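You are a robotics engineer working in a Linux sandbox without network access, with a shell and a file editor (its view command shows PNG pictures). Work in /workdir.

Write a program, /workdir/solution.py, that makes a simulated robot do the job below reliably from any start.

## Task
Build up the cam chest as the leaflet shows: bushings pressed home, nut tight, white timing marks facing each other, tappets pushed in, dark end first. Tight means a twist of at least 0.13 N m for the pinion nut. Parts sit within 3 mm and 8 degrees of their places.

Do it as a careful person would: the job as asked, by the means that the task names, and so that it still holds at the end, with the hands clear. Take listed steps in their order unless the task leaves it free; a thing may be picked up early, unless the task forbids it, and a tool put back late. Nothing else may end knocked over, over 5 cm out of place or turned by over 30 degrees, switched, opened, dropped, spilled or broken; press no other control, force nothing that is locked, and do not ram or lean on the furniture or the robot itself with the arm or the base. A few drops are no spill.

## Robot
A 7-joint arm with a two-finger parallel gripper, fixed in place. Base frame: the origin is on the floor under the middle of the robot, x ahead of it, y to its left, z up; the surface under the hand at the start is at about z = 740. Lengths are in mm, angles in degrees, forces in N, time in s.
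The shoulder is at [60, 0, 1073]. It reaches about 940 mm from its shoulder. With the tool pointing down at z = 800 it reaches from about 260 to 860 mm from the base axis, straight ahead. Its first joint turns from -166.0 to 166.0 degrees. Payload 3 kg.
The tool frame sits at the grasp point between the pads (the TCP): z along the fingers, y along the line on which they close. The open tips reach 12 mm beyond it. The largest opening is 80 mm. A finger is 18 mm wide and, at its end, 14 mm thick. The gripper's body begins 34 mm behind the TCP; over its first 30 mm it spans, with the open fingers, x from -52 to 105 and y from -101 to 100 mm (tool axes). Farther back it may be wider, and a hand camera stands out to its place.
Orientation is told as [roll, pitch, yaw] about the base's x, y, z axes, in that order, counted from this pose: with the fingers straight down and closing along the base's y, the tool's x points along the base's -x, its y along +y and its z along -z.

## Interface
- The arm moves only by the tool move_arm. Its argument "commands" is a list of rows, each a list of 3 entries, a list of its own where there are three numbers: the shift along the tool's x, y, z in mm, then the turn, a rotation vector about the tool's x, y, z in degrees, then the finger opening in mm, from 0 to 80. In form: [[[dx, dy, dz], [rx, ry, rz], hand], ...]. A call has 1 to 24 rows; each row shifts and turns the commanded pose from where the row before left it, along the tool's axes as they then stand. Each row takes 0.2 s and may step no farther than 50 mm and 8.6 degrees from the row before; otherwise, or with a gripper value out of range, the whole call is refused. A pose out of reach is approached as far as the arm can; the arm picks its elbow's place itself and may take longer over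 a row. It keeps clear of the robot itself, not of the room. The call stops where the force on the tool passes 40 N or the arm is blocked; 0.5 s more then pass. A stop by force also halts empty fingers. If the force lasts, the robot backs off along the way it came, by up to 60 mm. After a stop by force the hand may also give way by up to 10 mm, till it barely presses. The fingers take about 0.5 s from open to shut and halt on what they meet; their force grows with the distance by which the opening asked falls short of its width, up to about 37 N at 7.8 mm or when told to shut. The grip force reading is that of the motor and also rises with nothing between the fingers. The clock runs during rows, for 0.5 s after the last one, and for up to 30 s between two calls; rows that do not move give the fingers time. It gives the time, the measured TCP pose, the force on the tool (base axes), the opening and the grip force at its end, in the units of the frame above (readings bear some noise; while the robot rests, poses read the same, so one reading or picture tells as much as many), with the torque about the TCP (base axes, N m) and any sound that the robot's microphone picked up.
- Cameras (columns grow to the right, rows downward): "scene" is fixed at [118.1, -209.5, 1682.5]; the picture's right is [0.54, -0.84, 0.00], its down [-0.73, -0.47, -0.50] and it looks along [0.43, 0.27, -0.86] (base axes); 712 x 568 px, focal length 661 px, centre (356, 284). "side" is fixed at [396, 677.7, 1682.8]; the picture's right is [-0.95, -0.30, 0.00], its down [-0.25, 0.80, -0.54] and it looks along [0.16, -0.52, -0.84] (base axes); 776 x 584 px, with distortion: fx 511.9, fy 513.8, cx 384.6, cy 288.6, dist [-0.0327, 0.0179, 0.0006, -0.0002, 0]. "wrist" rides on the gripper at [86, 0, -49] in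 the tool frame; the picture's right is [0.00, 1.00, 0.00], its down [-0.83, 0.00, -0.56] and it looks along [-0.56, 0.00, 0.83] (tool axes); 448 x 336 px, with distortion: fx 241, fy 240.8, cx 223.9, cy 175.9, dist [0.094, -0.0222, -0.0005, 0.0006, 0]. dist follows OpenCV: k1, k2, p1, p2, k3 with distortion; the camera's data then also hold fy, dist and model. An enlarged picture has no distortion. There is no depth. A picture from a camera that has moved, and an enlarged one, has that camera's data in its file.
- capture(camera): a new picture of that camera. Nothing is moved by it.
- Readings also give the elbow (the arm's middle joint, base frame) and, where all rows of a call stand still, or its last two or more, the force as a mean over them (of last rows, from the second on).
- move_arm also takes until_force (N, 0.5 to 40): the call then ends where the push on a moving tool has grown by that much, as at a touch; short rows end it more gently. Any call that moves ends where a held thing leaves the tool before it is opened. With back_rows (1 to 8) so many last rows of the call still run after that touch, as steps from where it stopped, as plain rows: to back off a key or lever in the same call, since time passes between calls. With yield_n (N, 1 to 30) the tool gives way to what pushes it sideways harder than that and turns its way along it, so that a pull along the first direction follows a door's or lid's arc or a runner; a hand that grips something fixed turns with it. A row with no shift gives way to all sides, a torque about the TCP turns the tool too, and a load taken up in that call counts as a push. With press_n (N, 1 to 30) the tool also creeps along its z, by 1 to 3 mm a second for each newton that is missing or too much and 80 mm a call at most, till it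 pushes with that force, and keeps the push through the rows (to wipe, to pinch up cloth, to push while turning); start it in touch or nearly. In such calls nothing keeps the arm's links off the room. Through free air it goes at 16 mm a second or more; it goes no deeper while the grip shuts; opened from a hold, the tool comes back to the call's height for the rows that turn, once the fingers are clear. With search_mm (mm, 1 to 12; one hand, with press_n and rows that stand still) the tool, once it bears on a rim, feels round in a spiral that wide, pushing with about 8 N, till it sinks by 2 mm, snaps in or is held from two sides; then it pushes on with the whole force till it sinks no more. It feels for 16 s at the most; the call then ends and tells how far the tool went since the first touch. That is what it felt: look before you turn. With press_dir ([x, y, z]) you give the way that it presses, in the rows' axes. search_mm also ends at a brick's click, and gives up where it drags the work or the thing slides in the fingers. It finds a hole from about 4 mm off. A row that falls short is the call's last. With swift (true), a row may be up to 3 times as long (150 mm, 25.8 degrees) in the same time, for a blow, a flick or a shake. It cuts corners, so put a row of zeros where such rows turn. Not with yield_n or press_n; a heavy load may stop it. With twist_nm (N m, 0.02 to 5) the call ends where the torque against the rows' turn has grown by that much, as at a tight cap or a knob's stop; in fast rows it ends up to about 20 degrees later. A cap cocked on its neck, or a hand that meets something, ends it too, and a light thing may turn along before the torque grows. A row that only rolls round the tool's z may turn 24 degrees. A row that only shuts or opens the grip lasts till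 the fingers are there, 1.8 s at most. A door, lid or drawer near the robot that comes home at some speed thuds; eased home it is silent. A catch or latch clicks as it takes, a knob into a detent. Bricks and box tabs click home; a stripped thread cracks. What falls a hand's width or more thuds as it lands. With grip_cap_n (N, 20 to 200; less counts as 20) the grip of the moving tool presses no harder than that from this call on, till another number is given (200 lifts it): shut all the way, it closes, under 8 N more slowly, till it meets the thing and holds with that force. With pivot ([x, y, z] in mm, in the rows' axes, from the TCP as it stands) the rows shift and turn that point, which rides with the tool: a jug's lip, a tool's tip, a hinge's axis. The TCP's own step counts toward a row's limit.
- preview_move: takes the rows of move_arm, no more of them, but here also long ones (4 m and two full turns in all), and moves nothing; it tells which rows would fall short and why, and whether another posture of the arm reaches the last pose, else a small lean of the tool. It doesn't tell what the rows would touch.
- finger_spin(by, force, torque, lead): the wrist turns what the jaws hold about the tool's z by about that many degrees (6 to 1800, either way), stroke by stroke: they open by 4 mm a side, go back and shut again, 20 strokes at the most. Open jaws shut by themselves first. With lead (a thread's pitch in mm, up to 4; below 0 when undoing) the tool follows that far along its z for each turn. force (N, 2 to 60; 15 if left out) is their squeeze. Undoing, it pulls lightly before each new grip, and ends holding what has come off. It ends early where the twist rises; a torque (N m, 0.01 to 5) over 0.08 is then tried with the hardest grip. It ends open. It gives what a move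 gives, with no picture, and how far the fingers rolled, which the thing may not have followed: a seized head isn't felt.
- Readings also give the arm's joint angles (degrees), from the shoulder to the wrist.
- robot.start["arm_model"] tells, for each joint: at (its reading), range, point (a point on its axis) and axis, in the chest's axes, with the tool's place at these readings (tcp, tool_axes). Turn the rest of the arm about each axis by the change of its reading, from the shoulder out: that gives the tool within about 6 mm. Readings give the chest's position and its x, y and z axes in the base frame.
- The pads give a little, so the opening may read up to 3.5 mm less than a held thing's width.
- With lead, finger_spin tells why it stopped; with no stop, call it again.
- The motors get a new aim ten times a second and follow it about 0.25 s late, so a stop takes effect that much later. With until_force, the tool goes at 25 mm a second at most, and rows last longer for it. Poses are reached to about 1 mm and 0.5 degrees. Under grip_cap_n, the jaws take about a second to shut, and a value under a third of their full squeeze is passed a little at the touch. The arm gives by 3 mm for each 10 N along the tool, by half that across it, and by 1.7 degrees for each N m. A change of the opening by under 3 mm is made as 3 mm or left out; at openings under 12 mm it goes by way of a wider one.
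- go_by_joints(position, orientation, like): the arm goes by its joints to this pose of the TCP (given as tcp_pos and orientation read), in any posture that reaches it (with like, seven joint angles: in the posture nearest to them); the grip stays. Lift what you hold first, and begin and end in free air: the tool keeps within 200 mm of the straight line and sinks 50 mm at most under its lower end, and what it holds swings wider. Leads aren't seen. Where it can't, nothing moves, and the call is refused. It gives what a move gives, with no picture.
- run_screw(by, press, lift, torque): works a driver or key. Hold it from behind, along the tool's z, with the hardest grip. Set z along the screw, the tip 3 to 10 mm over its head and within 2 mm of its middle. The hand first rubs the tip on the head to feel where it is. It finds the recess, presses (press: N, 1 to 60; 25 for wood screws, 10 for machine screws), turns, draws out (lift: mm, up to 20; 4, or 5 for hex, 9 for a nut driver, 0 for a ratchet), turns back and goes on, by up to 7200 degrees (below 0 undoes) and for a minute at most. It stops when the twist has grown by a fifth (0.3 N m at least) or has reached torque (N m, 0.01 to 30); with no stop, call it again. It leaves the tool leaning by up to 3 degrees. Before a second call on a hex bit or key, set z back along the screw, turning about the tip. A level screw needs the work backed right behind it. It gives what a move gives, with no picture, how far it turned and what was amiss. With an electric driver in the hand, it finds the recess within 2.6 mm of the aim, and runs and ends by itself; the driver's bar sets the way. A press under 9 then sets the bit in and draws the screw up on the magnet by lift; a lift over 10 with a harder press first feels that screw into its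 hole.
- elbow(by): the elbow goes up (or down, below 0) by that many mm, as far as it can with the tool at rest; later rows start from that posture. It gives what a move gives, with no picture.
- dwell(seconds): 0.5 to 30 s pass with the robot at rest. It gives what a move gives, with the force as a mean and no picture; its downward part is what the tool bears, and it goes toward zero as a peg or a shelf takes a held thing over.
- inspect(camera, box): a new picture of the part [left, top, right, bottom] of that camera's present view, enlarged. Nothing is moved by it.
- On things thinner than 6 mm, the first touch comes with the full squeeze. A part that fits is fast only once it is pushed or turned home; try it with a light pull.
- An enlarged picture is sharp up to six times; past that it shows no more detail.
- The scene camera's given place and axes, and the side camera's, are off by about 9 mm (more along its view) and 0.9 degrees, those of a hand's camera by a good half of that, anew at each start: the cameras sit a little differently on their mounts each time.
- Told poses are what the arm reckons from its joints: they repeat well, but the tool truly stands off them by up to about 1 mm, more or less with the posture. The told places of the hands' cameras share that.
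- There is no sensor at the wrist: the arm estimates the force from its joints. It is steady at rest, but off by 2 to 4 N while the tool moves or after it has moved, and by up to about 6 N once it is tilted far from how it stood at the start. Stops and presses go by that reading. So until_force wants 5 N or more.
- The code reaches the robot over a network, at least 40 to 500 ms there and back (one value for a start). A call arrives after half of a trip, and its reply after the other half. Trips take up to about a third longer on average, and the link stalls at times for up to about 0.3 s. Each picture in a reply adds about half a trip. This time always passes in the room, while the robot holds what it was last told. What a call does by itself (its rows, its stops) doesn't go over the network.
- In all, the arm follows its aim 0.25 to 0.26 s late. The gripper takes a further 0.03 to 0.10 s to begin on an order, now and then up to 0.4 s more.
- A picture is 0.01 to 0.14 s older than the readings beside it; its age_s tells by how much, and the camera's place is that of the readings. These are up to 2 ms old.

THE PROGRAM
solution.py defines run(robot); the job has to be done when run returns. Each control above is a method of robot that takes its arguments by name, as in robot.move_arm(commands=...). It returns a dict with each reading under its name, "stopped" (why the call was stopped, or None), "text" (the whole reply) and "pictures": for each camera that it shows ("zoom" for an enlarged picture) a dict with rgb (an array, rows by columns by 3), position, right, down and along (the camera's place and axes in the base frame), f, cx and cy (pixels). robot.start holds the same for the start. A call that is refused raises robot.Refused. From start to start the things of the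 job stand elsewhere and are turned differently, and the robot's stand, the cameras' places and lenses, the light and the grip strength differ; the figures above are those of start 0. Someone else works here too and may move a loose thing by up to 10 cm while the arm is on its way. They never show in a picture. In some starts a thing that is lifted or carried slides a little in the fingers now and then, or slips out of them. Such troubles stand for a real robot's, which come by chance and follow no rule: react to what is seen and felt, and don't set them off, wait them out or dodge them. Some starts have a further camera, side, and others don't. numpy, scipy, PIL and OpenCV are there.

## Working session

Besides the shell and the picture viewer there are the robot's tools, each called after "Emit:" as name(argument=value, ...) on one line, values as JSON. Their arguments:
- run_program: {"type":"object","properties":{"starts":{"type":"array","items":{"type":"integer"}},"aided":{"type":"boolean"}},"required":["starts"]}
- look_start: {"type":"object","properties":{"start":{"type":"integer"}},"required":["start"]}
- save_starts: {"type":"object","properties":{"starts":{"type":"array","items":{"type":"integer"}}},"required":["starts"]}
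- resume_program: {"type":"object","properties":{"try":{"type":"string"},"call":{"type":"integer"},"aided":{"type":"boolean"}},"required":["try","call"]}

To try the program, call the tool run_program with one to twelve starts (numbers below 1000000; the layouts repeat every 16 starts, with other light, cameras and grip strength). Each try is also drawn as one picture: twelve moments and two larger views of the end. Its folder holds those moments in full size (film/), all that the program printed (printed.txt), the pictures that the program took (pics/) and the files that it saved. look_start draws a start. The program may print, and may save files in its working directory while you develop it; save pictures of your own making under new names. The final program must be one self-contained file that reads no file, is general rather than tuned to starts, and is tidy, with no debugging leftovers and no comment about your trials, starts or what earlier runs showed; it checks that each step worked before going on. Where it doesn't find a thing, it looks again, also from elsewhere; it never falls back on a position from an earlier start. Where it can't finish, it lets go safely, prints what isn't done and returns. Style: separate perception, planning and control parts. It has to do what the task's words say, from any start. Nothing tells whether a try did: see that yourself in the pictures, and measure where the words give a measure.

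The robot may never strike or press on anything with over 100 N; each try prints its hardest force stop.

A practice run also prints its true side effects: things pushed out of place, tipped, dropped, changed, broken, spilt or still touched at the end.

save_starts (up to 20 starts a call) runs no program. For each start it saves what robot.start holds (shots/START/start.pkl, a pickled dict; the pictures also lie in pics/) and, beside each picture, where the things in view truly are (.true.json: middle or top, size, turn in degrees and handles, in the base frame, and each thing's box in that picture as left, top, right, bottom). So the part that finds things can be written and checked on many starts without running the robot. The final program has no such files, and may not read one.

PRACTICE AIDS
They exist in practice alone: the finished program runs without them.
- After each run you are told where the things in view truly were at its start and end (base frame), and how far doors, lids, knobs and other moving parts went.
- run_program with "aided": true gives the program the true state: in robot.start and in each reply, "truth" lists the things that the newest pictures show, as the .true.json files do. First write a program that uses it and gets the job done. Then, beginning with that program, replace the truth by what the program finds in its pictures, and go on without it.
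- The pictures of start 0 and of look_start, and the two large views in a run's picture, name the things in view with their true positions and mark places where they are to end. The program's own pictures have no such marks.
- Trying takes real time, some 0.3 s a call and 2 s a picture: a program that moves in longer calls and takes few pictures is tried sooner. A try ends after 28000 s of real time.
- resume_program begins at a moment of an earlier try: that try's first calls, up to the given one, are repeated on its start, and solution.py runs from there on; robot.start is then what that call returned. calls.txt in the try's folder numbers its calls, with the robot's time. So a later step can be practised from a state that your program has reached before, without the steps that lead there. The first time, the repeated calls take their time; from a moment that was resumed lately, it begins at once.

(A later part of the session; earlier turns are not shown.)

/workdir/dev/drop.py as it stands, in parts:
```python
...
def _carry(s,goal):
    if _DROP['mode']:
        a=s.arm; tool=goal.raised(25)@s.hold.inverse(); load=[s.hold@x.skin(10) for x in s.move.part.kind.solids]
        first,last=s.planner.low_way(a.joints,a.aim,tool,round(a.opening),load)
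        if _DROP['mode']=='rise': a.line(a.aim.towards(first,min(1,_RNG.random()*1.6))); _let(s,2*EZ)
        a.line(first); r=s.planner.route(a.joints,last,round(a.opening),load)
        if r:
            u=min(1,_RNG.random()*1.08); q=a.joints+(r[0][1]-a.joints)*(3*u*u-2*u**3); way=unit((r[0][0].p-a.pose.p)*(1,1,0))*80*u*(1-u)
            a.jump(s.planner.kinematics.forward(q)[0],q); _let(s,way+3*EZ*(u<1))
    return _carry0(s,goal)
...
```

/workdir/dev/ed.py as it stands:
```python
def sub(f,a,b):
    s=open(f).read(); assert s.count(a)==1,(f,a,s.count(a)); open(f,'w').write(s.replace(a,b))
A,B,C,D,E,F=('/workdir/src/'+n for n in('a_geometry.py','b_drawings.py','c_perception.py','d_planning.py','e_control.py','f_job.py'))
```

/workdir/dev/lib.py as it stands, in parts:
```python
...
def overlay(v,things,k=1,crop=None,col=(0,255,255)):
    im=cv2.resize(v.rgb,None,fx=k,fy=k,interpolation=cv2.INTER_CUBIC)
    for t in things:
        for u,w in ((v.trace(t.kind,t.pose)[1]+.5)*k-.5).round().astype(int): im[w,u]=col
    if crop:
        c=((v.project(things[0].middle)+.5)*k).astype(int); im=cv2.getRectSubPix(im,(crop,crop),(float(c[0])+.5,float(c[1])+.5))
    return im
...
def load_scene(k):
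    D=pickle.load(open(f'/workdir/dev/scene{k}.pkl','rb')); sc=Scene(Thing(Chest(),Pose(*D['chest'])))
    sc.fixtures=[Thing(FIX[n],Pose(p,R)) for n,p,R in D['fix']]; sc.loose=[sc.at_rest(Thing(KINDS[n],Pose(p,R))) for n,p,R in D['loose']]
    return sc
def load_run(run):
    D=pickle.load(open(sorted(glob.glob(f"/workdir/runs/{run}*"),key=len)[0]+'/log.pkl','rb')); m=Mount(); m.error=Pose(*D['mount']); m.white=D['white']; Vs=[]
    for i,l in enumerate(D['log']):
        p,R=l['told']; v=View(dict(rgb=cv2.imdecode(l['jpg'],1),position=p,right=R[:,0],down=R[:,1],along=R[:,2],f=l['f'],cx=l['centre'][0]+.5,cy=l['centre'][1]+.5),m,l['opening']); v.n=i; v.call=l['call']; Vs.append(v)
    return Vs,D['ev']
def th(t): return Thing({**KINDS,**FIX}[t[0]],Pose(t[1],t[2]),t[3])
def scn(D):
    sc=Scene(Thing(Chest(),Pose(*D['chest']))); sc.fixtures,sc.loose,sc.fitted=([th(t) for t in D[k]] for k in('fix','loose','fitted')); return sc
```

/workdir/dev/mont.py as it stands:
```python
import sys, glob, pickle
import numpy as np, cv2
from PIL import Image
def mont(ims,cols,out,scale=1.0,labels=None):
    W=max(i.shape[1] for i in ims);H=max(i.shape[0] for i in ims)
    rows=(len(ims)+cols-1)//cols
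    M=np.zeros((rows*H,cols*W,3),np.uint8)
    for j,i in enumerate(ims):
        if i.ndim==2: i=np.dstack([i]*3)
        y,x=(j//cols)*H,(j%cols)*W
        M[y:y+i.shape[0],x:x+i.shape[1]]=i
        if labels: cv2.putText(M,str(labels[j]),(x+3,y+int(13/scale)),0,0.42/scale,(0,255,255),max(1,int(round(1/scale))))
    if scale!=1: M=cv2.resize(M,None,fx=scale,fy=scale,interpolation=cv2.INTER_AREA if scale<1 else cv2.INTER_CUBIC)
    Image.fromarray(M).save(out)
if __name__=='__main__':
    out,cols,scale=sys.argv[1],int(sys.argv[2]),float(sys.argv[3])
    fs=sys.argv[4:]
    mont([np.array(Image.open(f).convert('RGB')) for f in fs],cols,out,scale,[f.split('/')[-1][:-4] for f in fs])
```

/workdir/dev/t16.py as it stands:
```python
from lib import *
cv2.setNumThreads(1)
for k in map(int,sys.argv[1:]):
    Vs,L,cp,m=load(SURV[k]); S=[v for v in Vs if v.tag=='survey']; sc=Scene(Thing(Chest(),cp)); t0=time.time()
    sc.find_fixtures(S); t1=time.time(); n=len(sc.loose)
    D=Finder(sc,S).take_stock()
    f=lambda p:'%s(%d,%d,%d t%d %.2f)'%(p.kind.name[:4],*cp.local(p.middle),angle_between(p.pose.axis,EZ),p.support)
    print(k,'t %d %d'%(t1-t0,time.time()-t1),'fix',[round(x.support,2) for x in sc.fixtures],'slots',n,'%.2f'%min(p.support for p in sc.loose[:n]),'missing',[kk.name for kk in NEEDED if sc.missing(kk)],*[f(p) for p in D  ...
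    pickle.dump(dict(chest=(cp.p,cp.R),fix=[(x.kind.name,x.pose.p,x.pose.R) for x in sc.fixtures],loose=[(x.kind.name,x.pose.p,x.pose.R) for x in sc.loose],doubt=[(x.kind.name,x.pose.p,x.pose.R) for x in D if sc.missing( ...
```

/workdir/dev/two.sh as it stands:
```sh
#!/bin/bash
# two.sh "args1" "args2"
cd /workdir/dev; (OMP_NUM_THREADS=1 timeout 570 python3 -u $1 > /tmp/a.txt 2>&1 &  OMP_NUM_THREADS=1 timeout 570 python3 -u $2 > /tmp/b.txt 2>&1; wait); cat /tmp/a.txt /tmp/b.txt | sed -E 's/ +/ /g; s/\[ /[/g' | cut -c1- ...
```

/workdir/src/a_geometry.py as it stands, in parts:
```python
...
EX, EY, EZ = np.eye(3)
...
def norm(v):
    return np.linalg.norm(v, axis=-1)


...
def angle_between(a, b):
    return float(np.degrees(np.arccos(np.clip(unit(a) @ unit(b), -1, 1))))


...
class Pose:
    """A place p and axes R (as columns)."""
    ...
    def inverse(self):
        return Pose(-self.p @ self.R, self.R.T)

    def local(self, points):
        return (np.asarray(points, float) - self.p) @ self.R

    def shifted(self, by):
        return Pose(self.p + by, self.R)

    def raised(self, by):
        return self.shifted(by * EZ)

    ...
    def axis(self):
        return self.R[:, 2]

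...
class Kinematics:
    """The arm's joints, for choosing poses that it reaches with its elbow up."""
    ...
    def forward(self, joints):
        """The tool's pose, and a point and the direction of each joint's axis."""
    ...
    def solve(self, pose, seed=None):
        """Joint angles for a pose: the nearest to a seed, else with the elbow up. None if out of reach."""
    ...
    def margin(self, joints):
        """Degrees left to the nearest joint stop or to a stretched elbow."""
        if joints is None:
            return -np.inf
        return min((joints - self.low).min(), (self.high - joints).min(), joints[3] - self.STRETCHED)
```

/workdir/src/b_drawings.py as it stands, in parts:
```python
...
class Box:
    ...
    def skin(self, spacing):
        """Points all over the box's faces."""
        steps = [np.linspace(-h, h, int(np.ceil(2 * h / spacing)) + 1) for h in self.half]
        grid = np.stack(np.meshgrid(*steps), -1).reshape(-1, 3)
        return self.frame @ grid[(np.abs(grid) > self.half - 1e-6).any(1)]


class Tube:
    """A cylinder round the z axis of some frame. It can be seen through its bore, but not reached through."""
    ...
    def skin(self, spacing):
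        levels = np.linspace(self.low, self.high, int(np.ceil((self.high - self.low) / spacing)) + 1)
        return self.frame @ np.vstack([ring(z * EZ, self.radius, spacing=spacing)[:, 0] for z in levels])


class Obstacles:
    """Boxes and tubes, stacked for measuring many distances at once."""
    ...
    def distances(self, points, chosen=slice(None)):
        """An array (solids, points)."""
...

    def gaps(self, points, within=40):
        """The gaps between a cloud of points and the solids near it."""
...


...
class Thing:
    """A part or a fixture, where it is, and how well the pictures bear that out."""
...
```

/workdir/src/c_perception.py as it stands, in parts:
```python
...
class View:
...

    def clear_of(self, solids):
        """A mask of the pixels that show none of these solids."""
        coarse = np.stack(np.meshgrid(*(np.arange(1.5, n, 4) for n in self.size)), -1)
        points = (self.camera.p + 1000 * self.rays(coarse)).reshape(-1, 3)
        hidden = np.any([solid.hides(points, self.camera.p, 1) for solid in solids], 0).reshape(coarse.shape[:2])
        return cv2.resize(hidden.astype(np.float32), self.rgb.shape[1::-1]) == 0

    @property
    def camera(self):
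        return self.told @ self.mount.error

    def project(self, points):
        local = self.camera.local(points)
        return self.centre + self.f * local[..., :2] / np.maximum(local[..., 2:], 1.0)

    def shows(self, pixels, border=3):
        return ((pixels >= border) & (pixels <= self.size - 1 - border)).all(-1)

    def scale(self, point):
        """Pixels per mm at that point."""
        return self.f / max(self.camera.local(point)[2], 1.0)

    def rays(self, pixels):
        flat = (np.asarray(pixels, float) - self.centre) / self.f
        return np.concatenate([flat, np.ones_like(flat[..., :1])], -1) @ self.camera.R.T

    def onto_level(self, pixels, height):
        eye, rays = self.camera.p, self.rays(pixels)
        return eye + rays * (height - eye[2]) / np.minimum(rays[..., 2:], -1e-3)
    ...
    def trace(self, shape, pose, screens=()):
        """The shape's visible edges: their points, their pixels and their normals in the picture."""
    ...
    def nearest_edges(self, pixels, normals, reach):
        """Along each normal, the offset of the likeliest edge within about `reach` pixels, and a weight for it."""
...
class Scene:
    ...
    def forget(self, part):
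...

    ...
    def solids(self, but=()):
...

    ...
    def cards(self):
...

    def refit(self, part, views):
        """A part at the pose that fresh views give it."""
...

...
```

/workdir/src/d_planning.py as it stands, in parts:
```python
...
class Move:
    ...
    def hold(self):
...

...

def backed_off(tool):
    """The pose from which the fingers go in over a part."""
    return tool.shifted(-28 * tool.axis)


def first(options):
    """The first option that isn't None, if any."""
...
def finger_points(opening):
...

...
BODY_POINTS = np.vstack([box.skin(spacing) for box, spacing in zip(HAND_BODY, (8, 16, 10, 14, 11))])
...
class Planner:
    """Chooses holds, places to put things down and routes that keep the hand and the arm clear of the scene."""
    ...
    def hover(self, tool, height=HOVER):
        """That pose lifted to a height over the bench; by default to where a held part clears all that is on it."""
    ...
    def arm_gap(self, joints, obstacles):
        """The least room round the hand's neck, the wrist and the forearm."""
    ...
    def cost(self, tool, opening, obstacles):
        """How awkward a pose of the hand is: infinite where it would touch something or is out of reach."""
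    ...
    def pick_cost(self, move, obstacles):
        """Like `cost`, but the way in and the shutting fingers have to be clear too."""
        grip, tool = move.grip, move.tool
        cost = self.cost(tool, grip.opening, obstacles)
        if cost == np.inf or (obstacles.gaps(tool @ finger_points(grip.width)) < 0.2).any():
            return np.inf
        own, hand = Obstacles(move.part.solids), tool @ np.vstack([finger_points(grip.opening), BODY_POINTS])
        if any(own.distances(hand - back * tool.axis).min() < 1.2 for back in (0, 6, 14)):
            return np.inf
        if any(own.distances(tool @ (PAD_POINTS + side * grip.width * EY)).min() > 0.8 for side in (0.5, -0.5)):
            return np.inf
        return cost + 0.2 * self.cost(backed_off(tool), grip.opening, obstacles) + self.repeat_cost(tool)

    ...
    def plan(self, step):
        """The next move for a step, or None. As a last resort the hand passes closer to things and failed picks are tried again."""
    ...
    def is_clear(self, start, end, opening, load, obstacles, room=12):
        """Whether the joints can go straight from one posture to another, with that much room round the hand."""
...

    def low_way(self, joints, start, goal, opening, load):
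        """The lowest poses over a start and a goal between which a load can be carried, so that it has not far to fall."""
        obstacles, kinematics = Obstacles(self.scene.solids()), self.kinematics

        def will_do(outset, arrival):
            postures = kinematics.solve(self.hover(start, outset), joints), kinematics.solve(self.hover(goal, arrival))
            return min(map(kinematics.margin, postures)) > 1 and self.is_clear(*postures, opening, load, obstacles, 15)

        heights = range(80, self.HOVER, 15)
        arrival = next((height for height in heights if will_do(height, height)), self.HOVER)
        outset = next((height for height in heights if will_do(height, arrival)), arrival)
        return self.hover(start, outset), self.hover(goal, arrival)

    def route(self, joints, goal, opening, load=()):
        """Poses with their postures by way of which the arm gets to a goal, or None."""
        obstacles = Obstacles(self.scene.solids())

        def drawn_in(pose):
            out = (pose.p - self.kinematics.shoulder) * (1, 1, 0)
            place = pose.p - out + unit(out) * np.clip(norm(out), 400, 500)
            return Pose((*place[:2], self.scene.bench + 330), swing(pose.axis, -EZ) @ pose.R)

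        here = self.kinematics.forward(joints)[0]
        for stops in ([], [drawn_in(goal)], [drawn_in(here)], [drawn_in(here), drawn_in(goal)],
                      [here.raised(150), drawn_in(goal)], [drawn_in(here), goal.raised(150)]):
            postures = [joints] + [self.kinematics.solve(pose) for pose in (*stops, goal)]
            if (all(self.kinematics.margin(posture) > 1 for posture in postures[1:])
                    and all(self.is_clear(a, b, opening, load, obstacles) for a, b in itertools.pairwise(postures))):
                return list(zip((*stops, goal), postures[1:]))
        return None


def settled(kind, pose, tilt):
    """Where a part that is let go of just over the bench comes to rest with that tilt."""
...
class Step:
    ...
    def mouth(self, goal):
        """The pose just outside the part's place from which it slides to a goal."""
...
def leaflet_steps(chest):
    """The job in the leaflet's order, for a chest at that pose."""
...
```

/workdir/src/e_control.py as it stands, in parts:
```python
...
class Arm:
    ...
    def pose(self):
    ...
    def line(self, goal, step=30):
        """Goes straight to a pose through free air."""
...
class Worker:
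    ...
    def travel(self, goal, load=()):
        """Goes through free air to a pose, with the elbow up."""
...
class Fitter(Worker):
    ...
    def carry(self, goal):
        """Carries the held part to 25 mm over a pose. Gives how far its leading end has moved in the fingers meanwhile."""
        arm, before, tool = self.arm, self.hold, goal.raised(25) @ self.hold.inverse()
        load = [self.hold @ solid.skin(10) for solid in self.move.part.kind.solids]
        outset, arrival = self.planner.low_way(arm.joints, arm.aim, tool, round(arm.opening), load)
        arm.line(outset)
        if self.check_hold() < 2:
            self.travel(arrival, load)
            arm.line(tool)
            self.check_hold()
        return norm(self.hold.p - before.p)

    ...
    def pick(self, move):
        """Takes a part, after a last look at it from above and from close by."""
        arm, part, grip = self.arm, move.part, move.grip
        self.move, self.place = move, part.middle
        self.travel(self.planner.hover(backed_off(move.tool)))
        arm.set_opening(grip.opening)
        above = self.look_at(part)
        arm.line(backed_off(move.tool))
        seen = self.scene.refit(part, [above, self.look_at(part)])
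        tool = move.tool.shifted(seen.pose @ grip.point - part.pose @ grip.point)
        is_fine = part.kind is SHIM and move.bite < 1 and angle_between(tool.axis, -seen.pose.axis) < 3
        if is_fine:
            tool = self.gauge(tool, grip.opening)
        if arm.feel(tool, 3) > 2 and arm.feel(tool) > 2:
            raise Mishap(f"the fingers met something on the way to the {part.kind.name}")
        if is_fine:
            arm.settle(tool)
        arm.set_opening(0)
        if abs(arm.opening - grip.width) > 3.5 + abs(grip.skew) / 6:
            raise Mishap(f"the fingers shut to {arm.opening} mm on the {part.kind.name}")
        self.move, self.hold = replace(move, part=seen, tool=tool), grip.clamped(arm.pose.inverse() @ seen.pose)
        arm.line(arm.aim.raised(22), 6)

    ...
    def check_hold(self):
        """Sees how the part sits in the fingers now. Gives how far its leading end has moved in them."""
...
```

```bash
cd /workdir/dev; cat t17.py; cat t30.py; cat t42.py; cat t41.py | head -40
```

```text
from lib import *
K=Kinematics(pickle.load(open('/workdir/shots/1/start.pkl','rb')))
def desc(T,cp): return 't%d y%d'%(angle_between(T.axis,-EZ),wrap(heading(swing(T.axis,-EZ)@-T.R[:,0])-cp.yaw))
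for k in map(int,sys.argv[1:]):
    sc=load_scene(k); P=Planner(K,sc); cp=sc.chest.pose; t00=time.time(); n=0
    for st in leaflet_steps(cp):
        log=[]; t=time.time()
        for i in range(5 if sc.loose_ones(st.kind) else 0):
            mv=P.plan(st); n+=1
            if not mv: log.append('FAIL'); break
            if isinstance(mv,Drag): sc.forget(mv.part); sc.loose.append(Thing(mv.part.kind,mv.part.pose.shifted(mv.way[-1]))); log+=['DRAG',cp.local(mv.part.middle).round(),mv.way[-1],desc(mv.tool,cp)]; continue
            sc.forget(mv.part); lean=heading(mv.hold.axis[[2,0]]*(-1,1))
            log.append('END'*mv.grip.endwise+'%s%s t%d[%s lean%d bite%.1f -> %s %s]'%(mv.part.kind.name[:4],cp.local(mv.part.middle).round()[:2],angle_between(mv.part.pose.axis,EZ),desc(mv.tool,cp),round(lean),12-(mv.hold@(mv.grip.point))[2],desc(mv.target@mv.hold.inverse(),cp),'' if mv.final else '%s t%d'%(cp.local(mv.target.p)[:2].round(),angle_between(mv.target.axis,EZ))))
            if mv.final: break
            sc.loose.append(Thing(mv.part.kind,settled(mv.part.kind,mv.target,mv.tilt)))
        if len(log)>2 or 'FAIL' in log or time.time()-t>8 or (st.kind in (TAPPET,SHIM) and (len(log)>1 or angle_between(mv.tool.axis,-EZ)>3)) or os.environ.get('ALL'): print('  ',k,st.name,*log,'%.1fs'%(time.time()-t),flush=True)
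        sc.fitted.append(Thing(st.kind,st.home))
    print('L',k,'moves',n,'cpu',round(time.time()-t00))
# stress: random drops. args: seed count [kind]
from lib import *
K=Kinematics(pickle.load(open('/workdir/shots/1/start.pkl','rb')))
REST={'bushing':(0,75,75,75,180),'worm':(0,90,90),'pinion':(0,0,0,180),'nut':(0,0,90),'gear':(60,60,60,60,0,135),'shim':(0,),'tappet':(90,)}
def case(seed):
    rng=np.random.default_rng(seed); L=rng.integers(16); sc=load_scene(L); cp=sc.chest.pose; S=leaflet_steps(cp); i=rng.integers(len(S))
    for st in S[:i+1]:
        ps=sorted(sc.loose_ones(st.kind),key=lambda p:norm(p.middle-K.shoulder))
        if not ps: return None
        sc.forget(ps[0]); sc.fitted.append(Thing(st.kind,st.home))
    sc.fitted.pop(); k=st.kind; ob=Obstacles(sc.solids()); share=rng.choice([0,0,0,0,rng.random(),rng.random(),1]); tilt=rng.choice(REST[k.name.split()[-1]])
    for _ in range(300):
        xy=ps[0].middle*(1-share)+st.home.p*share+rng.normal(0,35,3); R=yawed(rng.uniform(0,360))@turn(tilt*EY)@yawed(30 if k is NUT else rng.uniform(0,360))
        col=np.array([[*xy[:2],sc.bench+z] for z in np.arange(0,105,.2)]); ins=np.flatnonzero(ob.distances(col).min(0)==0); z=col[ins[-1],2]+.2 if len(ins) else sc.bench
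        p=Thing(k,Pose(vec(*(xy-R@k.middle)[:2],z-k.lowest(R)),R))
        if z<sc.bench+85 and (z<sc.bench+30 or z>sc.bench+60 or i<9) and ob.distances(np.vstack([s.skin(3) for s in p.solids])+.3*EZ).min()>0: sc.loose.append(p); return L,sc,st,p
if __name__=='__main__':
  res={}
  for seed in (range(int(sys.argv[1]),int(sys.argv[2])) if sys.argv[1]!='-' else map(int,sys.argv[2:])):
    c=case(seed)
    if not c or (os.environ.get('KIND') and os.environ['KIND'] not in c[2].kind.name): continue
    L,sc,st,p=c; P=Planner(K,sc); cp=sc.chest.pose; t=time.time(); log=[]; p0=p; lo=sc.loose_ones; sc.loose_ones=lambda k:[p]
    if st.kind in (SHIM,TAPPET,BUSHING): sc.loose=[q for q in sc.loose if q is p or q.kind is not st.kind]
    for i in range(5):
        mv=P.plan(st)
        if not mv: log.append('FAIL'); break
        log.append('fit' if mv.final else '%s%s%s'%(type(mv).__name__[0],'' if mv.part.kind is st.kind else 'other',getattr(mv,'tilt','')))
        if mv.final: break
        sc.forget(mv.part); q=Thing(mv.part.kind,settled(mv.part.kind,mv.target,mv.tilt) if isinstance(mv,Move) else mv.part.pose.shifted(mv.way[-1])); sc.loose.append(q); p=q if q.kind is st.kind else p
    ok=log[-1]=='fit'; res.setdefault(st.kind.name.split()[-1],[]).append(ok)
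    if not ok or time.time()-t>25 or sys.argv[1]=='-': print(seed,'L%d'%L,st.kind.name[-7:],cp.local(p0.middle).round().astype(int),'t%d h%d'%(round(angle_between(p0.pose.axis,EZ)),heading(p0.pose.axis@cp.R)),'r%d'%norm((p0.middle-K.shoulder)[:2]),*log,'%.0fs'%(time.time()-t),flush=True)
  print({k:'%d/%d'%(sum(v),len(v)) for k,v in res.items()})
# plan the cases of cases.pkl
from why import *
from t39 import show
for i in map(int,sys.argv[1:]):
    sc,st,p,P,ob=case(i); cp=sc.chest.pose
    for _ in range(4):
        t=time.time(); mv=P.plan(st); print(i,show(mv,cp),'lee',P.leeway,'%.0fs'%(time.time()-t),flush=True)
        if not isinstance(mv,Drag): break
        sc.forget(mv.part); sc.loose.append(Thing(mv.part.kind,mv.part.pose.shifted(mv.way[-1])))
from why import *
sc,st,p,P,ob=case(7); cp=sc.chest.pose; g=GRIPS[SHIM][0]
xs=range(80,35,-6) ; ys=range(int(sys.argv[1]),int(sys.argv[2]),-10)
for x in xs:
    row=''
    for y in ys:
        q=Thing(SHIM,cp@Pose((x,y,40)))
        if not ob.gaps(q.solids[0].skin(4)+EZ).all(): row+='  . '; continue
        n=sum(why(P,gg.tool_on(q,s,l,b),gg.opening,ob)=='ok' for gg,l,b in [(g,0,.5),(replace(g,aside=6),0,.5),(replace(g,aside=-6),0,.5)]+[(replace(g,aside=a),l,-.3) for a in (6,-6) for l in (10,-10,18,-18)] for s in range(0,360,5))
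        row+='%3d '%n
    print(x,row,flush=True)
```

```bash
cd /workdir/dev; ./two.sh "t16.py 5 6 7" "t16.py 13 14 15" 260
```

```text
5 t 46 46 fix [0.69, 0.49, 0.63, 0.72, 0.47, 0.48] slots 8 0.44 missing [] weakest pini(100,-308,12 t0 0.47)
6 t 46 72 fix [0.74, 0.58, 0.74, 0.82, 0.57, 0.55] slots 8 0.53 missing [] weakest yell(-103,261,24 t59 0.56)
7 t 38 46 fix [0.76, 0.52, 0.73, 0.64, 0.57, 0.48] slots 8 0.41 missing [] weakest bush(134,479,10 t0 0.48)
13 t 47 46 fix [0.73, 0.49, 0.64, 0.64, 0.5, 0.49] slots 8 0.45 missing [] weakest blue(-100,-35,24 t58 0.48)
14 t 44 69 fix [0.64, 0.51, 0.69, 0.66, 0.61, 0.52] slots 8 0.43 missing [] weakest worm(145,46,17 t11 0.45)
15 t 46 79 fix [0.71, 0.52, 0.68, 0.7, 0.52, 0.51] slots 8 0.47 missing [] weakest gree(104,213,24 t59 0.45)
```

```bash
cd /workdir/dev
cat > t43.py <<'E'
# collect dry-planned moves -> moves{L}.pkl
from lib import *
K=Kinematics(pickle.load(open('/workdir/shots/1/start.pkl','rb')))
def _th(t): return (t.kind.name,t.pose.p,t.pose.R,t.support)
def _sc(s): return dict(chest=(s.chest.pose.p,s.chest.pose.R),fix=[_th(t) for t in s.fixtures],loose=[_th(t) for t in s.loose],fitted=[_th(t) for t in s.fitted])
for k in map(int,sys.argv[1:]):
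    sc=load_scene(k); P=Planner(K,sc); cp=sc.chest.pose; out=[]; t=time.time()
    for st in leaflet_steps(cp):
        for i in range(5):
            mv=P.plan(st)
            if not mv: print('FAIL',k,st.name); break
            sc.forget(mv.part)
            if isinstance(mv,Drag): sc.loose.append(Thing(mv.part.kind,mv.part.pose.shifted(mv.way[-1]))); print('DRAG',k,st.name); continue
            goal=st.mouth(mv.target) if mv.final else mv.target
            out.append(dict(step=st.name,scene=_sc(sc),part=_th(mv.part),tool=(mv.tool.p,mv.tool.R),goal=(goal.p,goal.R),width=mv.grip.width,final=mv.final))
            if mv.final: break
            sc.loose.append(Thing(mv.part.kind,settled(mv.part.kind,mv.target,mv.tilt)))
        sc.fitted.append(Thing(st.kind,st.home))
    pickle.dump(out,open(f'moves{k}.pkl','wb')); print(k,len(out),round(time.time()-t),flush=True)
E
./two.sh "t43.py 0 1 2 3 4 5 6 7" "t43.py 8 9 10 11 12 13 14 15" | tr '\n' ';'
cat > t44.py <<'E'
from lib import *
K=Kinematics(pickle.load(open('/workdir/shots/1/start.pkl','rb')))
def moves(k):
    for m in pickle.load(open(f'moves{k}.pkl','rb')):
        sc=scn(m['scene']); P=Planner(K,sc); part=th(m['part']); tool=Pose(*m['tool']); hold=tool.inverse()@part.pose
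        start=tool.raised(22); q=K.solve(start,K.solve(P.hover(tool))); goal=Pose(*m['goal']).raised(25)@hold.inverse()
        yield m,sc,P,part,q,start,goal,[hold@s.skin(10) for s in part.kind.solids]
if __name__=='__main__':
  for k in map(int,sys.argv[1:]):
    o=[]; t=time.time()
    for m,sc,P,part,q,start,goal,load in moves(k):
        a,b=P.low_way(q,start,goal,round(m['width']),load)
        o.append('%s%s%d/%d'%(part.kind.name.split()[-1][0],"'"*(not m['final']),a.p[2]-sc.bench,b.p[2]-sc.bench))
    print(k,*o,'%ds'%(time.time()-t),flush=True)
E
./two.sh "t44.py 0 1 2 3 4 5 6 7" "t44.py 8 9 10 11 12 13 14 15" 300
```

```text
0 22 44;1 20 18;2 21 26;3 20 19;4 20 21;5 21 31;6 20 20;7 21 28;8 22 36;9 20 21;10 19 15;11 23 28;12 20 20;13 22 29;14 21 20;15 22 36;0 b95/125 b95/110 b'95/110 b95/125 g'125/140 b'140/140 b110/125 w200/200 p80/136 n155/155 g155/155 g140/155 g170/185 g185/200 s125/144 s125/144 s95/141 s80/141 t125/140 t95/125 t80/110 t80/110 3s
1 b95/125 b95/125 b95/140 b95/110 w95/151 p'200/200 p80/136 n95/136 g125/155 g140/155 g155/170 g185/185 s125/144 s125/140 s95/141 s80/141 t110/110 t95/110 t80/110 t80/110 3s
2 b95/125 b95/125 b95/140 b'80/80 b110/140 w95/151 p'185/185 p80/136 n80/137 g155/155 g155/170 g185/185 g155/155 s125/144 s125/144 s95/141 s80/141 t95/110 t95/110 t80/110 t80/110 2s
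3 b95/125 b95/125 b110/140 b110/125 w95/151 p80/136 n80/137 g'110/110 g140/170 g125/155 g185/185 g140/200 s125/144 s125/144 s95/141 s80/141 t125/140 t110/125 t80/110 t80/110 3s
4 b95/125 b95/125 b125/125 b'110/125 b110/140 w110/152 p80/136 n80/136 g155/155 g125/155 g140/185 g185/185 s125/144 s110/144 s95/140 s80/140 t125/140 t125/125 t80/110 t80/110 3s
5 b95/125 b110/110 b95/140 b'80/95 b110/140 w95/152 p80/136 n'80/80 n80/136 g125/155 g125/155 g155/185 g155/155 s125/144 s110/144 s95/140 s80/140 t125/140 t110/125 t80/110 t80/110 3s
6 b110/110 b95/125 b125/140 b200/200 w'95/110 w95/151 p80/136 n80/136 g140/170 g155/155 g140/155 g155/155 s125/144 s110/144 s95/140 s80/140 t125/140 t110/125 t80/110 t80/110 3s
7 b95/125 b95/125 b95/125 b'80/80 b110/125 w200/200 p80/136 n'200/200 n80/136 g140/155 g155/155 g185/185 g170/170 s125/144 s125/140 s95/141 s80/141 t95/110 t80/110 t80/110 t80/110 3s
8 b110/125 b110/125 b'80/80 b95/125 b'80/80 b95/140 w95/151 p80/136 n'80/80 n80/136 g155/155 g140/155 g170/185 g155/185 s125/144 s125/144 s95/141 s80/141 t125/140 t110/125 t80/110 t80/110 2s
9 b95/110 b95/110 b95/140 b200/200 w110/152 p80/136 n'80/80 n80/136 g140/143 g155/155 g125/185 g170/185 s125/144 s110/144 s95/140 s80/140 t125/140 t125/125 t110/110 t80/110 3s
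10 b95/125 b95/110 b95/140 b95/110 w95/152 p110/136 n80/136 g140/155 g155/155 g155/185 g170/170 s125/144 s125/144 s95/140 s80/141 t110/110 t95/110 t80/110 t80/110 2s
11 b95/110 b95/110 b80/140 b'95/95 b110/140 w'110/110 w'110/110 w110/152 p'200/200 p95/136 n80/136 g140/170 g155/170 g140/155 g155/155 s125/144 s125/144 s95/140 s80/140 t95/110 t95/110 t80/110 t80/110 3s
12 b95/125 b95/125 b110/140 b95/110 w110/151 p80/136 n'80/80 n80/136 g125/170 g155/155 g125/185 g155/155 s125/144 s125/144 s95/140 s80/140 t125/140 t95/110 t80/110 t80/110 2s
13 b95/125 b95/125 b95/140 b'155/155 b95/125 w95/152 p'80/80 p80/136 n'80/80 n80/136 g125/170 g155/155 g185/185 g155/185 s125/144 s110/144 s95/140 s80/140 t140/140 t125/125 t80/110 t80/110 3s
14 b110/125 b95/110 b95/140 b95/110 w95/154 p'200/200 p80/136 n'200/200 n80/136 g140/170 g155/170 g155/155 g140/200 s125/144 s125/144 s110/140 s80/140 t110/140 t95/110 t80/110 t80/110 3s
15 b95/125 b110/125 b95/140 b'110/110 b'80/110 b110/125 w'200/200 w95/151 p110/136 n80/136 g125/155 g125/155 g110/185 g185/185 s125/144 s125/140 s95/141 s80/141 t110/140 t95/110 t80/110 t80/110 3s
```

```bash
cd /workdir/dev; cat > a.py <<'E'
from t44 import *
def why(P,start,end,opening,load,ob,room=15):
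    points=np.vstack([finger_points(opening)[::3],BODY_POINTS[::3],*load]); p0=K.forward(start)[0].p
    way=norm(K.forward(end)[0].p-p0); o=[]
    for q in np.linspace(start,end,2+int(np.abs(end-start).max()/8+way/20)):
        T=K.forward(q)[0]; h=T@points; g=ob.gaps(h).min(initial=99); c=Obstacles(P.scene.cards()).gaps(h).min(initial=99); a=P.arm_gap(q,ob)
        if g<room or a<0 or h[:,2].min()<P.scene.bench+60: o.append('%d:%s%d%s'%(norm(T.p-p0),'c' if c==g else 'g',g,' a%d'%a if a<0 else ''))
    return o
for k in (0,1,2,6,7,9,11,13,14,15):
    for m,sc,P,part,q,start,goal,load in moves(k):
        if 'gear' in part.kind.name: continue
        a,b=P.low_way(q,start,goal,round(m['width']),load)
        if a.p[2]-sc.bench>150:
            ob=Obstacles(sc.solids()); s,e=K.solve(P.hover(start,110),q),K.solve(P.hover(goal,140))
            print(k,part.kind.name,sc.chest.pose.local(part.middle).round(),'tilt %d'%angle_between(start.axis,-EZ),'marg %d %d'%(K.margin(s),K.margin(e)),'dq7 %d'%(e-s)[6],*why(P,s,e,round(m['width']),load,ob)[:9])
E
OMP_NUM_THREADS=1 timeout 500 python3 a.py
```

```text
0 worm [ 213. -241.   15.] tilt 0 marg 33 50 dq7 -37 28:c8 42:c0 56:c0 70:c0 84:c0 98:c0 112:c0 126:c0 140:c0
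0 nut [ 161. -324.    5.] tilt 0 marg 36 50 dq7 106 73:c10 85:c1 97:c2 109:c3 121:c5 133:c8 145:c10 157:c13
1 pinion [ 224. -299.    5.] tilt 5 marg 14 26 dq7 -47 18:c9 36:c5 54:c0 72:c0 90:c0 107:c0 125:c0 143:c0 160:c0
2 pinion [ 263. -223.    5.] tilt 4 marg 15 53 dq7 113 34:c12 51:c7 68:c0 85:c0 102:c0 119:c0 136:c0 153:c0 170:c0
6 bushing [212. 382.  10.] tilt 0 marg 12 56 dq7 86 75:c9 90:c0 105:c0 120:c0 135:c0 150:c0 165:c3 180:c0 194:c0
7 worm [ 233. -209.   16.] tilt 0 marg 27 50 dq7 -30 38:c8 51:c0 64:c0 77:c0 91:c0 104:c0 117:c0 130:c0 143:c7
7 nut [ 252. -259.    5.] tilt 4 marg 20 42 dq7 188 28:c3 42:c1 56:c0 71:c0 85:c0 99:c0 113:c0 127:c0 141:c0
9 bushing [213. 432.  10.] tilt 0 marg 11 53 dq7 136 174:c12 187:c1 200:c0 213:c0 226:c0 238:c0 251:c0 264:c0 276:c0
11 pinion [ 249. -375.    5.] tilt 35 marg 11 61 dq7 -148 85:c6 105:c0 126:c0 146:c0 166:c0 186:c0 206:c0 225:c0 244:c0
13 bushing [211. 153.  10.] tilt 9 marg 45 37 dq7 -117 30:c14 45:c8 60:c3 75:c6 90:c9 104:c6 119:c4 134:c6 148:c11
14 pinion [ 253. -290.    5.] tilt 10 marg 22 57 dq7 61 19:c7 39:c1 59:c0 78:c0 98:c0 117:c0 137:c0 156:c0 175:c0
14 nut [ 265. -240.    6.] tilt 9 marg 13 58 dq7 -31 39:c0 58:c0 78:c0 98:c0 a-5 117:c0 a-5 136:c0 a-4 156:c0 a-2 175:c0 a0 194:c0
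15 worm [ 134. -408.   13.] tilt 14 marg 30 27 dq7 -98 85:c6 105:c0 126:c0 146:c0 166:c0 185:c0 204:c0 223:c0 242:c5
```

```bash
cd /workdir/dev; cat > e.py <<'E'
from ed import *
s=open(D).read(); i=s.index('    def low_way('); j=s.index('    def route(')
s=s[:i]+'''    def low_way(self, joints, start, goal, opening, load):
        """The lowest poses by way of which a load can be carried from over a start to over a goal.

        Where the leaflet is in the way, the hand first draws back from it.
        """
        obstacles, kinematics = Obstacles(self.scene.solids()), self.kinematics

        def way(outset, arrival, back):
            top = self.hover(start, outset)
            stops = [top.shifted(-back * self.scene.chest.pose.R[:, 0])] if back else []
            return [top, *stops, self.hover(goal, arrival)]

        def will_do(poses):
            postures = [kinematics.solve(poses[0], joints), *map(kinematics.solve, poses[1:])]
            return (min(map(kinematics.margin, postures)) > 1
                    and all(self.is_clear(a, b, opening, load, obstacles, 15) for a, b in itertools.pairwise(postures)))

        heights = range(80, self.HOVER, 15)
        for back, arrival in itertools.product((0, 70, 140), heights):
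            if will_do(way(arrival, arrival, back)):
                return next(filter(will_do, (way(outset, arrival, back) for outset in heights)))
        return way(self.HOVER, self.HOVER, 0)

'''+s[j:]
open(D,'w').write(s)
sub(E,'''        outset, arrival = self.planner.low_way(arm.joints, arm.aim, tool, round(arm.opening), load)
        arm.line(outset)
        if self.check_hold() < 2:
            self.travel(arrival, load)
''','''        outset, *stops = self.planner.low_way(arm.joints, arm.aim, tool, round(arm.opening), load)
        arm.line(outset)
        if self.check_hold() < 2:
            for stop in stops:
                self.travel(stop, load)
''')
sub('/workdir/dev/drop.py','first,last=s.planner.low_way(','first,last,*_=s.planner.low_way(')
sub('/workdir/dev/t44.py','''a,b=P.low_way(q,start,goal,round(m['width']),load)
        o.append('%s%s%d/%d'%(''','''a,*v,b=P.low_way(q,start,goal,round(m['width']),load)
        if v or b.p[2]-sc.bench>190: o.append('B'*len(v)+'%s%s%d/%d'%(''')
E
python3 e.py; ./two.sh "t44.py 0 1 2 3 4 5 6 7" "t44.py 8 9 10 11 12 13 14 15" 300 | tr '\n' ';'
cat > a.py <<'E'
from lib import *
ims=[]
for run,n in (('016_start55',2),('016_start52',1)):
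    Vs,E=load_run(run); c=0
    for e in E:
        if e['ev']=='refit' and 'gear' in e['part'][0] and th(e['part']).pose.axis[2]<-.5 and len(e['views'])==1:
            v=Vs[e['views'][0]]; p=th(e['part']); r=scn(e['scene']).refit(p,[v]); print(run,v.n,'%.2f'%r.support,(r.middle-p.middle).round(1)); ims.append(overlay(v,[r],1.5,420))
mont(ims[:12],4,'/tmp/v.png',.85)
E
OMP_NUM_THREADS=1 timeout 500 python3 a.py
```

```text
0 Bw155/155 g200/200 3s;1 Bp'125/140 3s;2 2s;3 Bg170/185 2s;4 2s;5 2s;6 Bb125/140 2s;7 Bw110/152 Bn'155/170 3s;8 2s;9 Bb140/155 3s;10 2s;11 Bp'170/170 3s;12 2s;13 3s;14 Bp'170/170 Bn'95/110 g200/200 3s;15 Bw'155/155 3s;016_start55 160 0.42 [ 1.1 -0.2 -0. ]
016_start55 161 0.43 [1.5 1.  0. ]
016_start55 289 0.46 [ 1.  2. -0.]
016_start55 290 0.29 [ 0.3  2.7 -0.2]
016_start55 294 0.47 [0.2 0.4 0. ]
016_start55 295 0.07 [0.5 0.4 0. ]
016_start55 299 0.30 [-0.2  0.8  0.1]
016_start55 303 0.40 [ 0.1  1.3 -0.1]
016_start55 304 0.46 [-0.3  1.1 -0.1]
016_start52 243 0.41 [-0.3  0.4 -0.1]
016_start52 244 0.50 [-0.4  0.4  0. ]
016_start52 250 0.50 [-0.2 -0.1  0. ]
016_start52 251 0.09 [2.4 0.6 0.1]
016_start52 255 0.39 [0.  0.1 0. ]
016_start52 256 0.50 [ 0.3 -0.9  0.1]
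```

View /tmp/v.png

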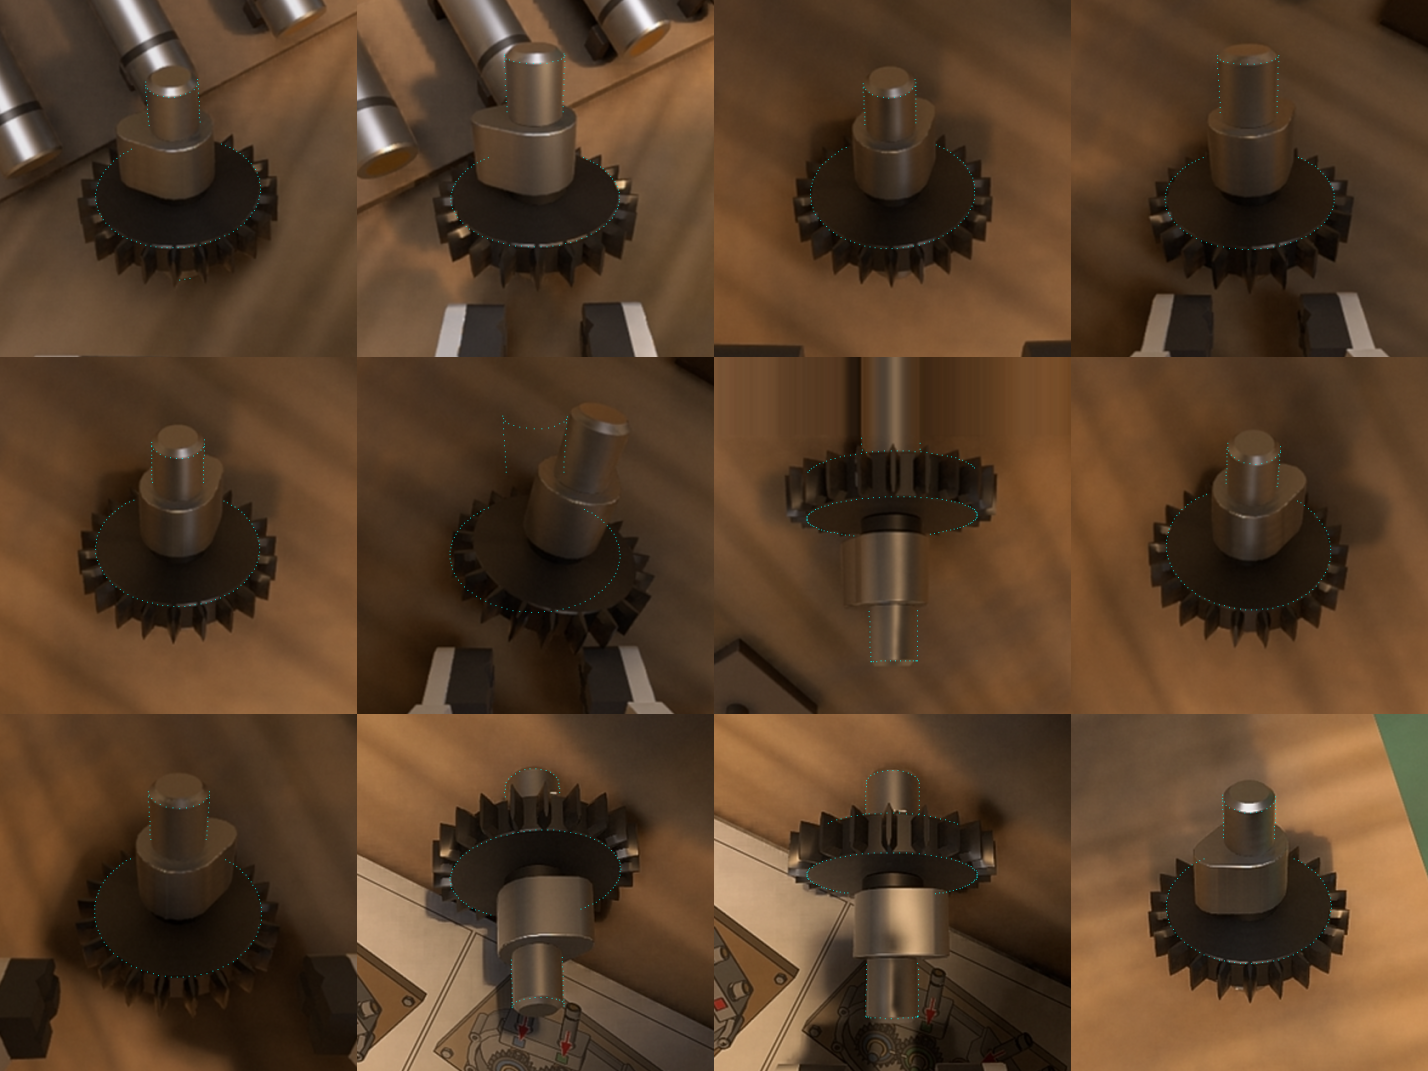

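```bash
cd /workdir/dev; cat > a.py <<'E'
from lib import *
for run,ns in (('016_start55',(161,290,295,304)),('016_start52',(244,251,256))):
    Vs,E=load_run(run)
    for e in E:
        if e['ev']=='refit' and len(e['views'])==1 and e['views'][0] in ns:
            v=Vs[e['views'][0]]; p=th(e['part']); own=Obstacles(p.solids); op=2*abs(v.tool.local(v.fingers[0].frame.p)[1])-14.5
            F=v.tool@finger_points(round(op)); Bd=v.tool@BODY_POINTS
            print(run,v.n,'tilt %d op %d'%(angle_between(v.tool.axis,-EZ),op),'fingers',[round(float(own.distances(F+u*EZ).min()),1) for u in range(0,70,8)],'body',round(min(own.distances(Bd+u*EZ).min() for u in range(0,70,8))))
E
OMP_NUM_THREADS=1 timeout 500 python3 a.py; grep -B8 "refit red cam gear \[295\]" ../runs/016_start55/out.txt | cut -c1-190;  grep -B6 "refit green cam gear \[251\]" ../runs/016_start52/out.txt | cut -c1-190
```

```text
016_start55 161 tilt 46 op 20 fingers [6.6, 4.8, 9.5, 14.7, 20.0, 25.3, 30.9, 37.4, 44.3] body 44
016_start55 290 tilt 46 op 23 fingers [4.4, 1.6, 5.1, 10.3, 15.6, 20.9, 26.6, 33.3, 40.4] body 38
016_start55 295 tilt 40 op 23 fingers [2.9, 1.0, 6.3, 12.2, 17.9, 23.9, 29.9, 36.7, 43.9] body 38
016_start55 304 tilt 41 op 63 fingers [7.7, 10.4, 13.6, 18.2, 24.1, 30.7, 37.6, 44.8, 52.1] body 36
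016_start52 244 tilt 14 op 19 fingers [17.4, 24.4, 31.7, 39.2, 46.8, 54.5, 62.3, 70.0, 77.8] body 62
016_start52 251 tilt 45 op 23 fingers [5.0, 2.5, 6.8, 12.2, 17.6, 23.0, 28.7, 35.2, 42.2] body 40
016_start52 256 tilt 32 op 63 fingers [7.6, 11.6, 15.8, 21.4, 27.8, 34.7, 41.8, 49.0, 56.4] body 37
    #610 1420s look_round/travel  [433.3 351.8 930.7] e [-0.2 -0.3  0.4] F [1.2, -0.4, 0.2] op 80.0 0.0  
    #612 1424s look_round/travel  [362.4 414.5 930.6] e [-0.1 -0.2  0.3] F [2.0, -1.3, 1.0] op 80.0 0.0  
  stock [291] 3 r0 3s red (-161,335,30 t135 0.42) | doubt
  plan red (-161,335,30 t135 0.42) 1s lee6 ('red cam gear', 'picktilt 40', 'lean -95', 'bite 5.0', ('stage', array([-110., -341.,    7.]), 60))
    #614 1432s pick/travel  [382.1 382.4 940.2] e [-0.1  0.3 -0.2] F [1.8, 1.1, 1.6] op 80.0 0.0  
    #615 1433s pick/set_opening  [382.1 382.3 940. ] e [-0.1  0.1 -0.3] F [2.0, 0.2, 2.1] op 23.9 0.1  
  refit red cam gear [294] d [0.23 0.44 0.04] [ 0.1 -0.2  0.1] sup 0.47
    #617 1435s pick  [382.2 381.3 778.1] e [ 0.  -0.8 -0.2] F [0.7, -1.5, 1.0] op 23.9 0.1  
  refit red cam gear [295] d [0.54 0.37 0.02] [ 0.  -0.2  0.8] sup 0.07
  stock [247] 3 r0 4s gree(-166,-331,30 t135 0.48) | doubt
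  plan gree(-166,-331,30 t135 0.48) 1s lee6 ('green cam gear', 'picktilt 45', 'lean -90', 'bite 5.0', ('stage', array([-192., -352.,    7.]), 60))
    #577 1197s pick/travel  [  15.6 -508.6  940.3] e [0.2 0.5 0.6] F [0.8, 0.0, 0.5] op 80.1 0.0  
    #578 1198s pick/set_opening  [  15.7 -508.7  940.3] e [0.3 0.3 0.4] F [0.7, -0.1, 0.6] op 23.7 0.1  
  refit green cam gear [250] d [-0.23 -0.07  0.02] [-0.  -0.  -0.2] sup 0.50
    #580 1201s pick  [  15.3 -508.9  775.2] e [-0.1  0.2 -0.3] F [1.0, 0.1, -2.3] op 23.7 0.0  
  refit green cam gear [251] d [2.41 0.56 0.11] [-0.3 -0.2 -0.5] sup 0.09
```

```bash
cd /workdir/dev; cat > e.py <<'E'
from ed import *
sub(D,'''    @property
    def final(self):
        return self.tilt is None
''','''    @property
    def standoff(self):
        """The pose from which the fingers go in over the part. They stay clear of it on their way down to there."""
        own, fingers = Obstacles(self.part.solids), finger_points(self.grip.opening)
        for back in (28, 36, 44):
            pose = self.tool.shifted(-back * self.tool.axis)
            if all(own.distances(pose.raised(up) @ fingers).min() > 7 for up in (0, 8, 16)):
                break
        return pose

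    @property
    def final(self):
        return self.tilt is None
''')
sub(D,'''def backed_off(tool):
    """The pose from which the fingers go in over a part."""
    return tool.shifted(-28 * tool.axis)


''','')
sub(D,'self.cost(backed_off(tool), grip','self.cost(move.standoff, grip')
sub(E,'self.planner.hover(backed_off(move.tool))','self.planner.hover(move.standoff)')
sub(E,'arm.line(backed_off(move.tool))','arm.line(move.standoff)')
E
python3 e.py; grep -n backed_off *.py ../src/* | grep -v "^e.py"; cat > a.py <<'E'
from lib import *
C=[]
for run in ('016_start55','016_start52','016_start53'):
    Vs,E=load_run(run)
    for e in E:
        if e['ev']=='refit' and 'gear' in e['part'][0] and th(e['part']).pose.axis[2]<-.5 and len(e['views'])==1 and e['views'][0] not in(295,251): C.append((Vs[e['views'][0]],th(e['part']),scn(e['scene'])))
def test(name,rings=(),flanks=(),drop=()):
    o=[]
    for v,p,sc in C:
        k=replace(p.kind,rings=[r for r in p.kind.rings if r not in drop]+list(rings),flanks=p.kind.flanks+list(flanks)); o.append(sc.refit(Thing(k,p.pose),[v]).support)
    print(name,np.round(o,2),'%.3f'%np.mean(o))
test('base')
for r in (5.3,5.6,5.9): test('end %s'%r,[(r,0)])
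test('root',[(5.6,0),(7.2,17)])
for r in (11.7,12,12.3,12.6): test('cam %s'%r,[(5.6,0),(r,17)])
test('cam2',[(5.6,0),(12.5,17),(12.5,35)])
test('camfl',[(5.6,0),(12.5,17),(12.5,35)],[(12.5,17,35)])
E
OMP_NUM_THREADS=1 timeout 500 python3 a.py
```

```text
t36.py:5:    for n,T in (('tool',mv.tool),('back',backed_off(mv.tool)),('hover',P.hover(backed_off(mv.tool))),('hov0',P.hover(mv.tool)),('goal',P.hover(mv.target@mv.hold.inverse()))):
base [0.42 0.43 0.46 0.29 0.47 0.3  0.4  0.46 0.41 0.5  0.5  0.39 0.5 ] 0.424
end 5.3 [0.44 0.44 0.47 0.31 0.48 0.28 0.45 0.47 0.54 0.52 0.53 0.43 0.5 ] 0.451
end 5.6 [0.43 0.45 0.46 0.31 0.47 0.28 0.44 0.47 0.53 0.52 0.52 0.42 0.5 ] 0.448
end 5.9 [0.41 0.44 0.44 0.31 0.45 0.28 0.41 0.46 0.5  0.53 0.5  0.42 0.5 ] 0.433
root [0.42 0.43 0.46 0.3  0.47 0.28 0.41 0.45 0.52 0.52 0.5  0.43 0.5 ] 0.438
cam 11.7 [0.38 0.39 0.41 0.31 0.43 0.27 0.4  0.44 0.47 0.52 0.47 0.42 0.5 ] 0.415
cam 12 [0.37 0.4  0.39 0.3  0.41 0.27 0.38 0.43 0.47 0.52 0.45 0.43 0.5 ] 0.409
cam 12.3 [0.37 0.39 0.38 0.3  0.4  0.27 0.37 0.42 0.47 0.52 0.44 0.43 0.49] 0.403
cam 12.6 [0.36 0.39 0.39 0.29 0.4  0.27 0.35 0.38 0.46 0.52 0.44 0.42 0.49] 0.397
cam2 [0.28 0.32 0.32 0.26 0.36 0.27 0.31 0.37 0.42 0.49 0.41 0.42 0.49] 0.364
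camfl [0.23 0.23 0.29 0.23 0.34 0.18 0.21 0.33 0.39 0.42 0.31 0.38 0.49] 0.310
```

```bash
cd /workdir/dev; python3 - <<'E'
s=open('a.py').read(); s=s[:s.index("test('base')")]
s+='''
F=[(v,sc.refit(Thing(replace(p.kind,rings=p.kind.rings+[(5.4,0)]),p.pose),[v])) for v,p,sc in C]
def sc_(rings=(),flanks=()):
    t=0
    for v,p in F:
        k=replace(p.kind,rings=list(rings),flanks=list(flanks),details=np.zeros((0,2,3)),solids=[Tube(7.1,0,17),Tube(24,40,50)]); _,px,n=v.trace(k,p.pose)
        if len(px): t+=v.nearest_edges(px,n,1.)[1].mean()
    return int(100*t/len(F))
print('r',np.arange(9,13.1,.5))
for z in (16,17,18,19,20,34,35,36,37): print(z,[sc_([(r,z)]) for r in np.arange(9,13.1,.5)])
print('fl',[sc_([],[(r,19,34)]) for r in np.arange(9,13.1,.5)])
for z in (39,39.5,40,40.5): print(z,[sc_([(r,z)]) for r in np.arange(23.6,25.1,.35)])
for z in (-.5,0,.5): print(z,[sc_([(r,z)]) for r in np.arange(4.8,6.1,.3)])
'''
open('a.py','w').write(s)
E
OMP_NUM_THREADS=1 timeout 500 python3 a.py
```

```text
r [ 9.   9.5 10.  10.5 11.  11.5 12.  12.5 13. ]
16 [15, 16, 18, 20, 25, 29, 26, 24, 20]
17 [14, 19, 31, 44, 45, 37, 26, 20, 17]
18 [28, 30, 32, 39, 34, 23, 16, 14, 12]
19 [27, 27, 23, 15, 15, 16, 13, 13, 12]
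20 [16, 12, 8, 7, 10, 10, 8, 10, 10]
34 [7, 7, 7, 13, 27, 26, 16, 11, 12]
35 [11, 15, 25, 33, 25, 14, 12, 13, 13]
36 [20, 23, 22, 15, 13, 13, 12, 10, 9]
37 [16, 13, 12, 13, 12, 10, 9, 8, 8]
fl [16, 12, 14, 23, 46, 28, 12, 17, 13]
39 [18, 24, 24, 22, 20]
39.5 [25, 30, 30, 27, 23]
40 [27, 35, 38, 30, 20]
40.5 [0, 49, 38, 25, 17]
-0.5 [28, 32, 30, 24, 19]
0 [33, 44, 55, 46, 34]
0.5 [0, 0, 0, 0, 0]
```

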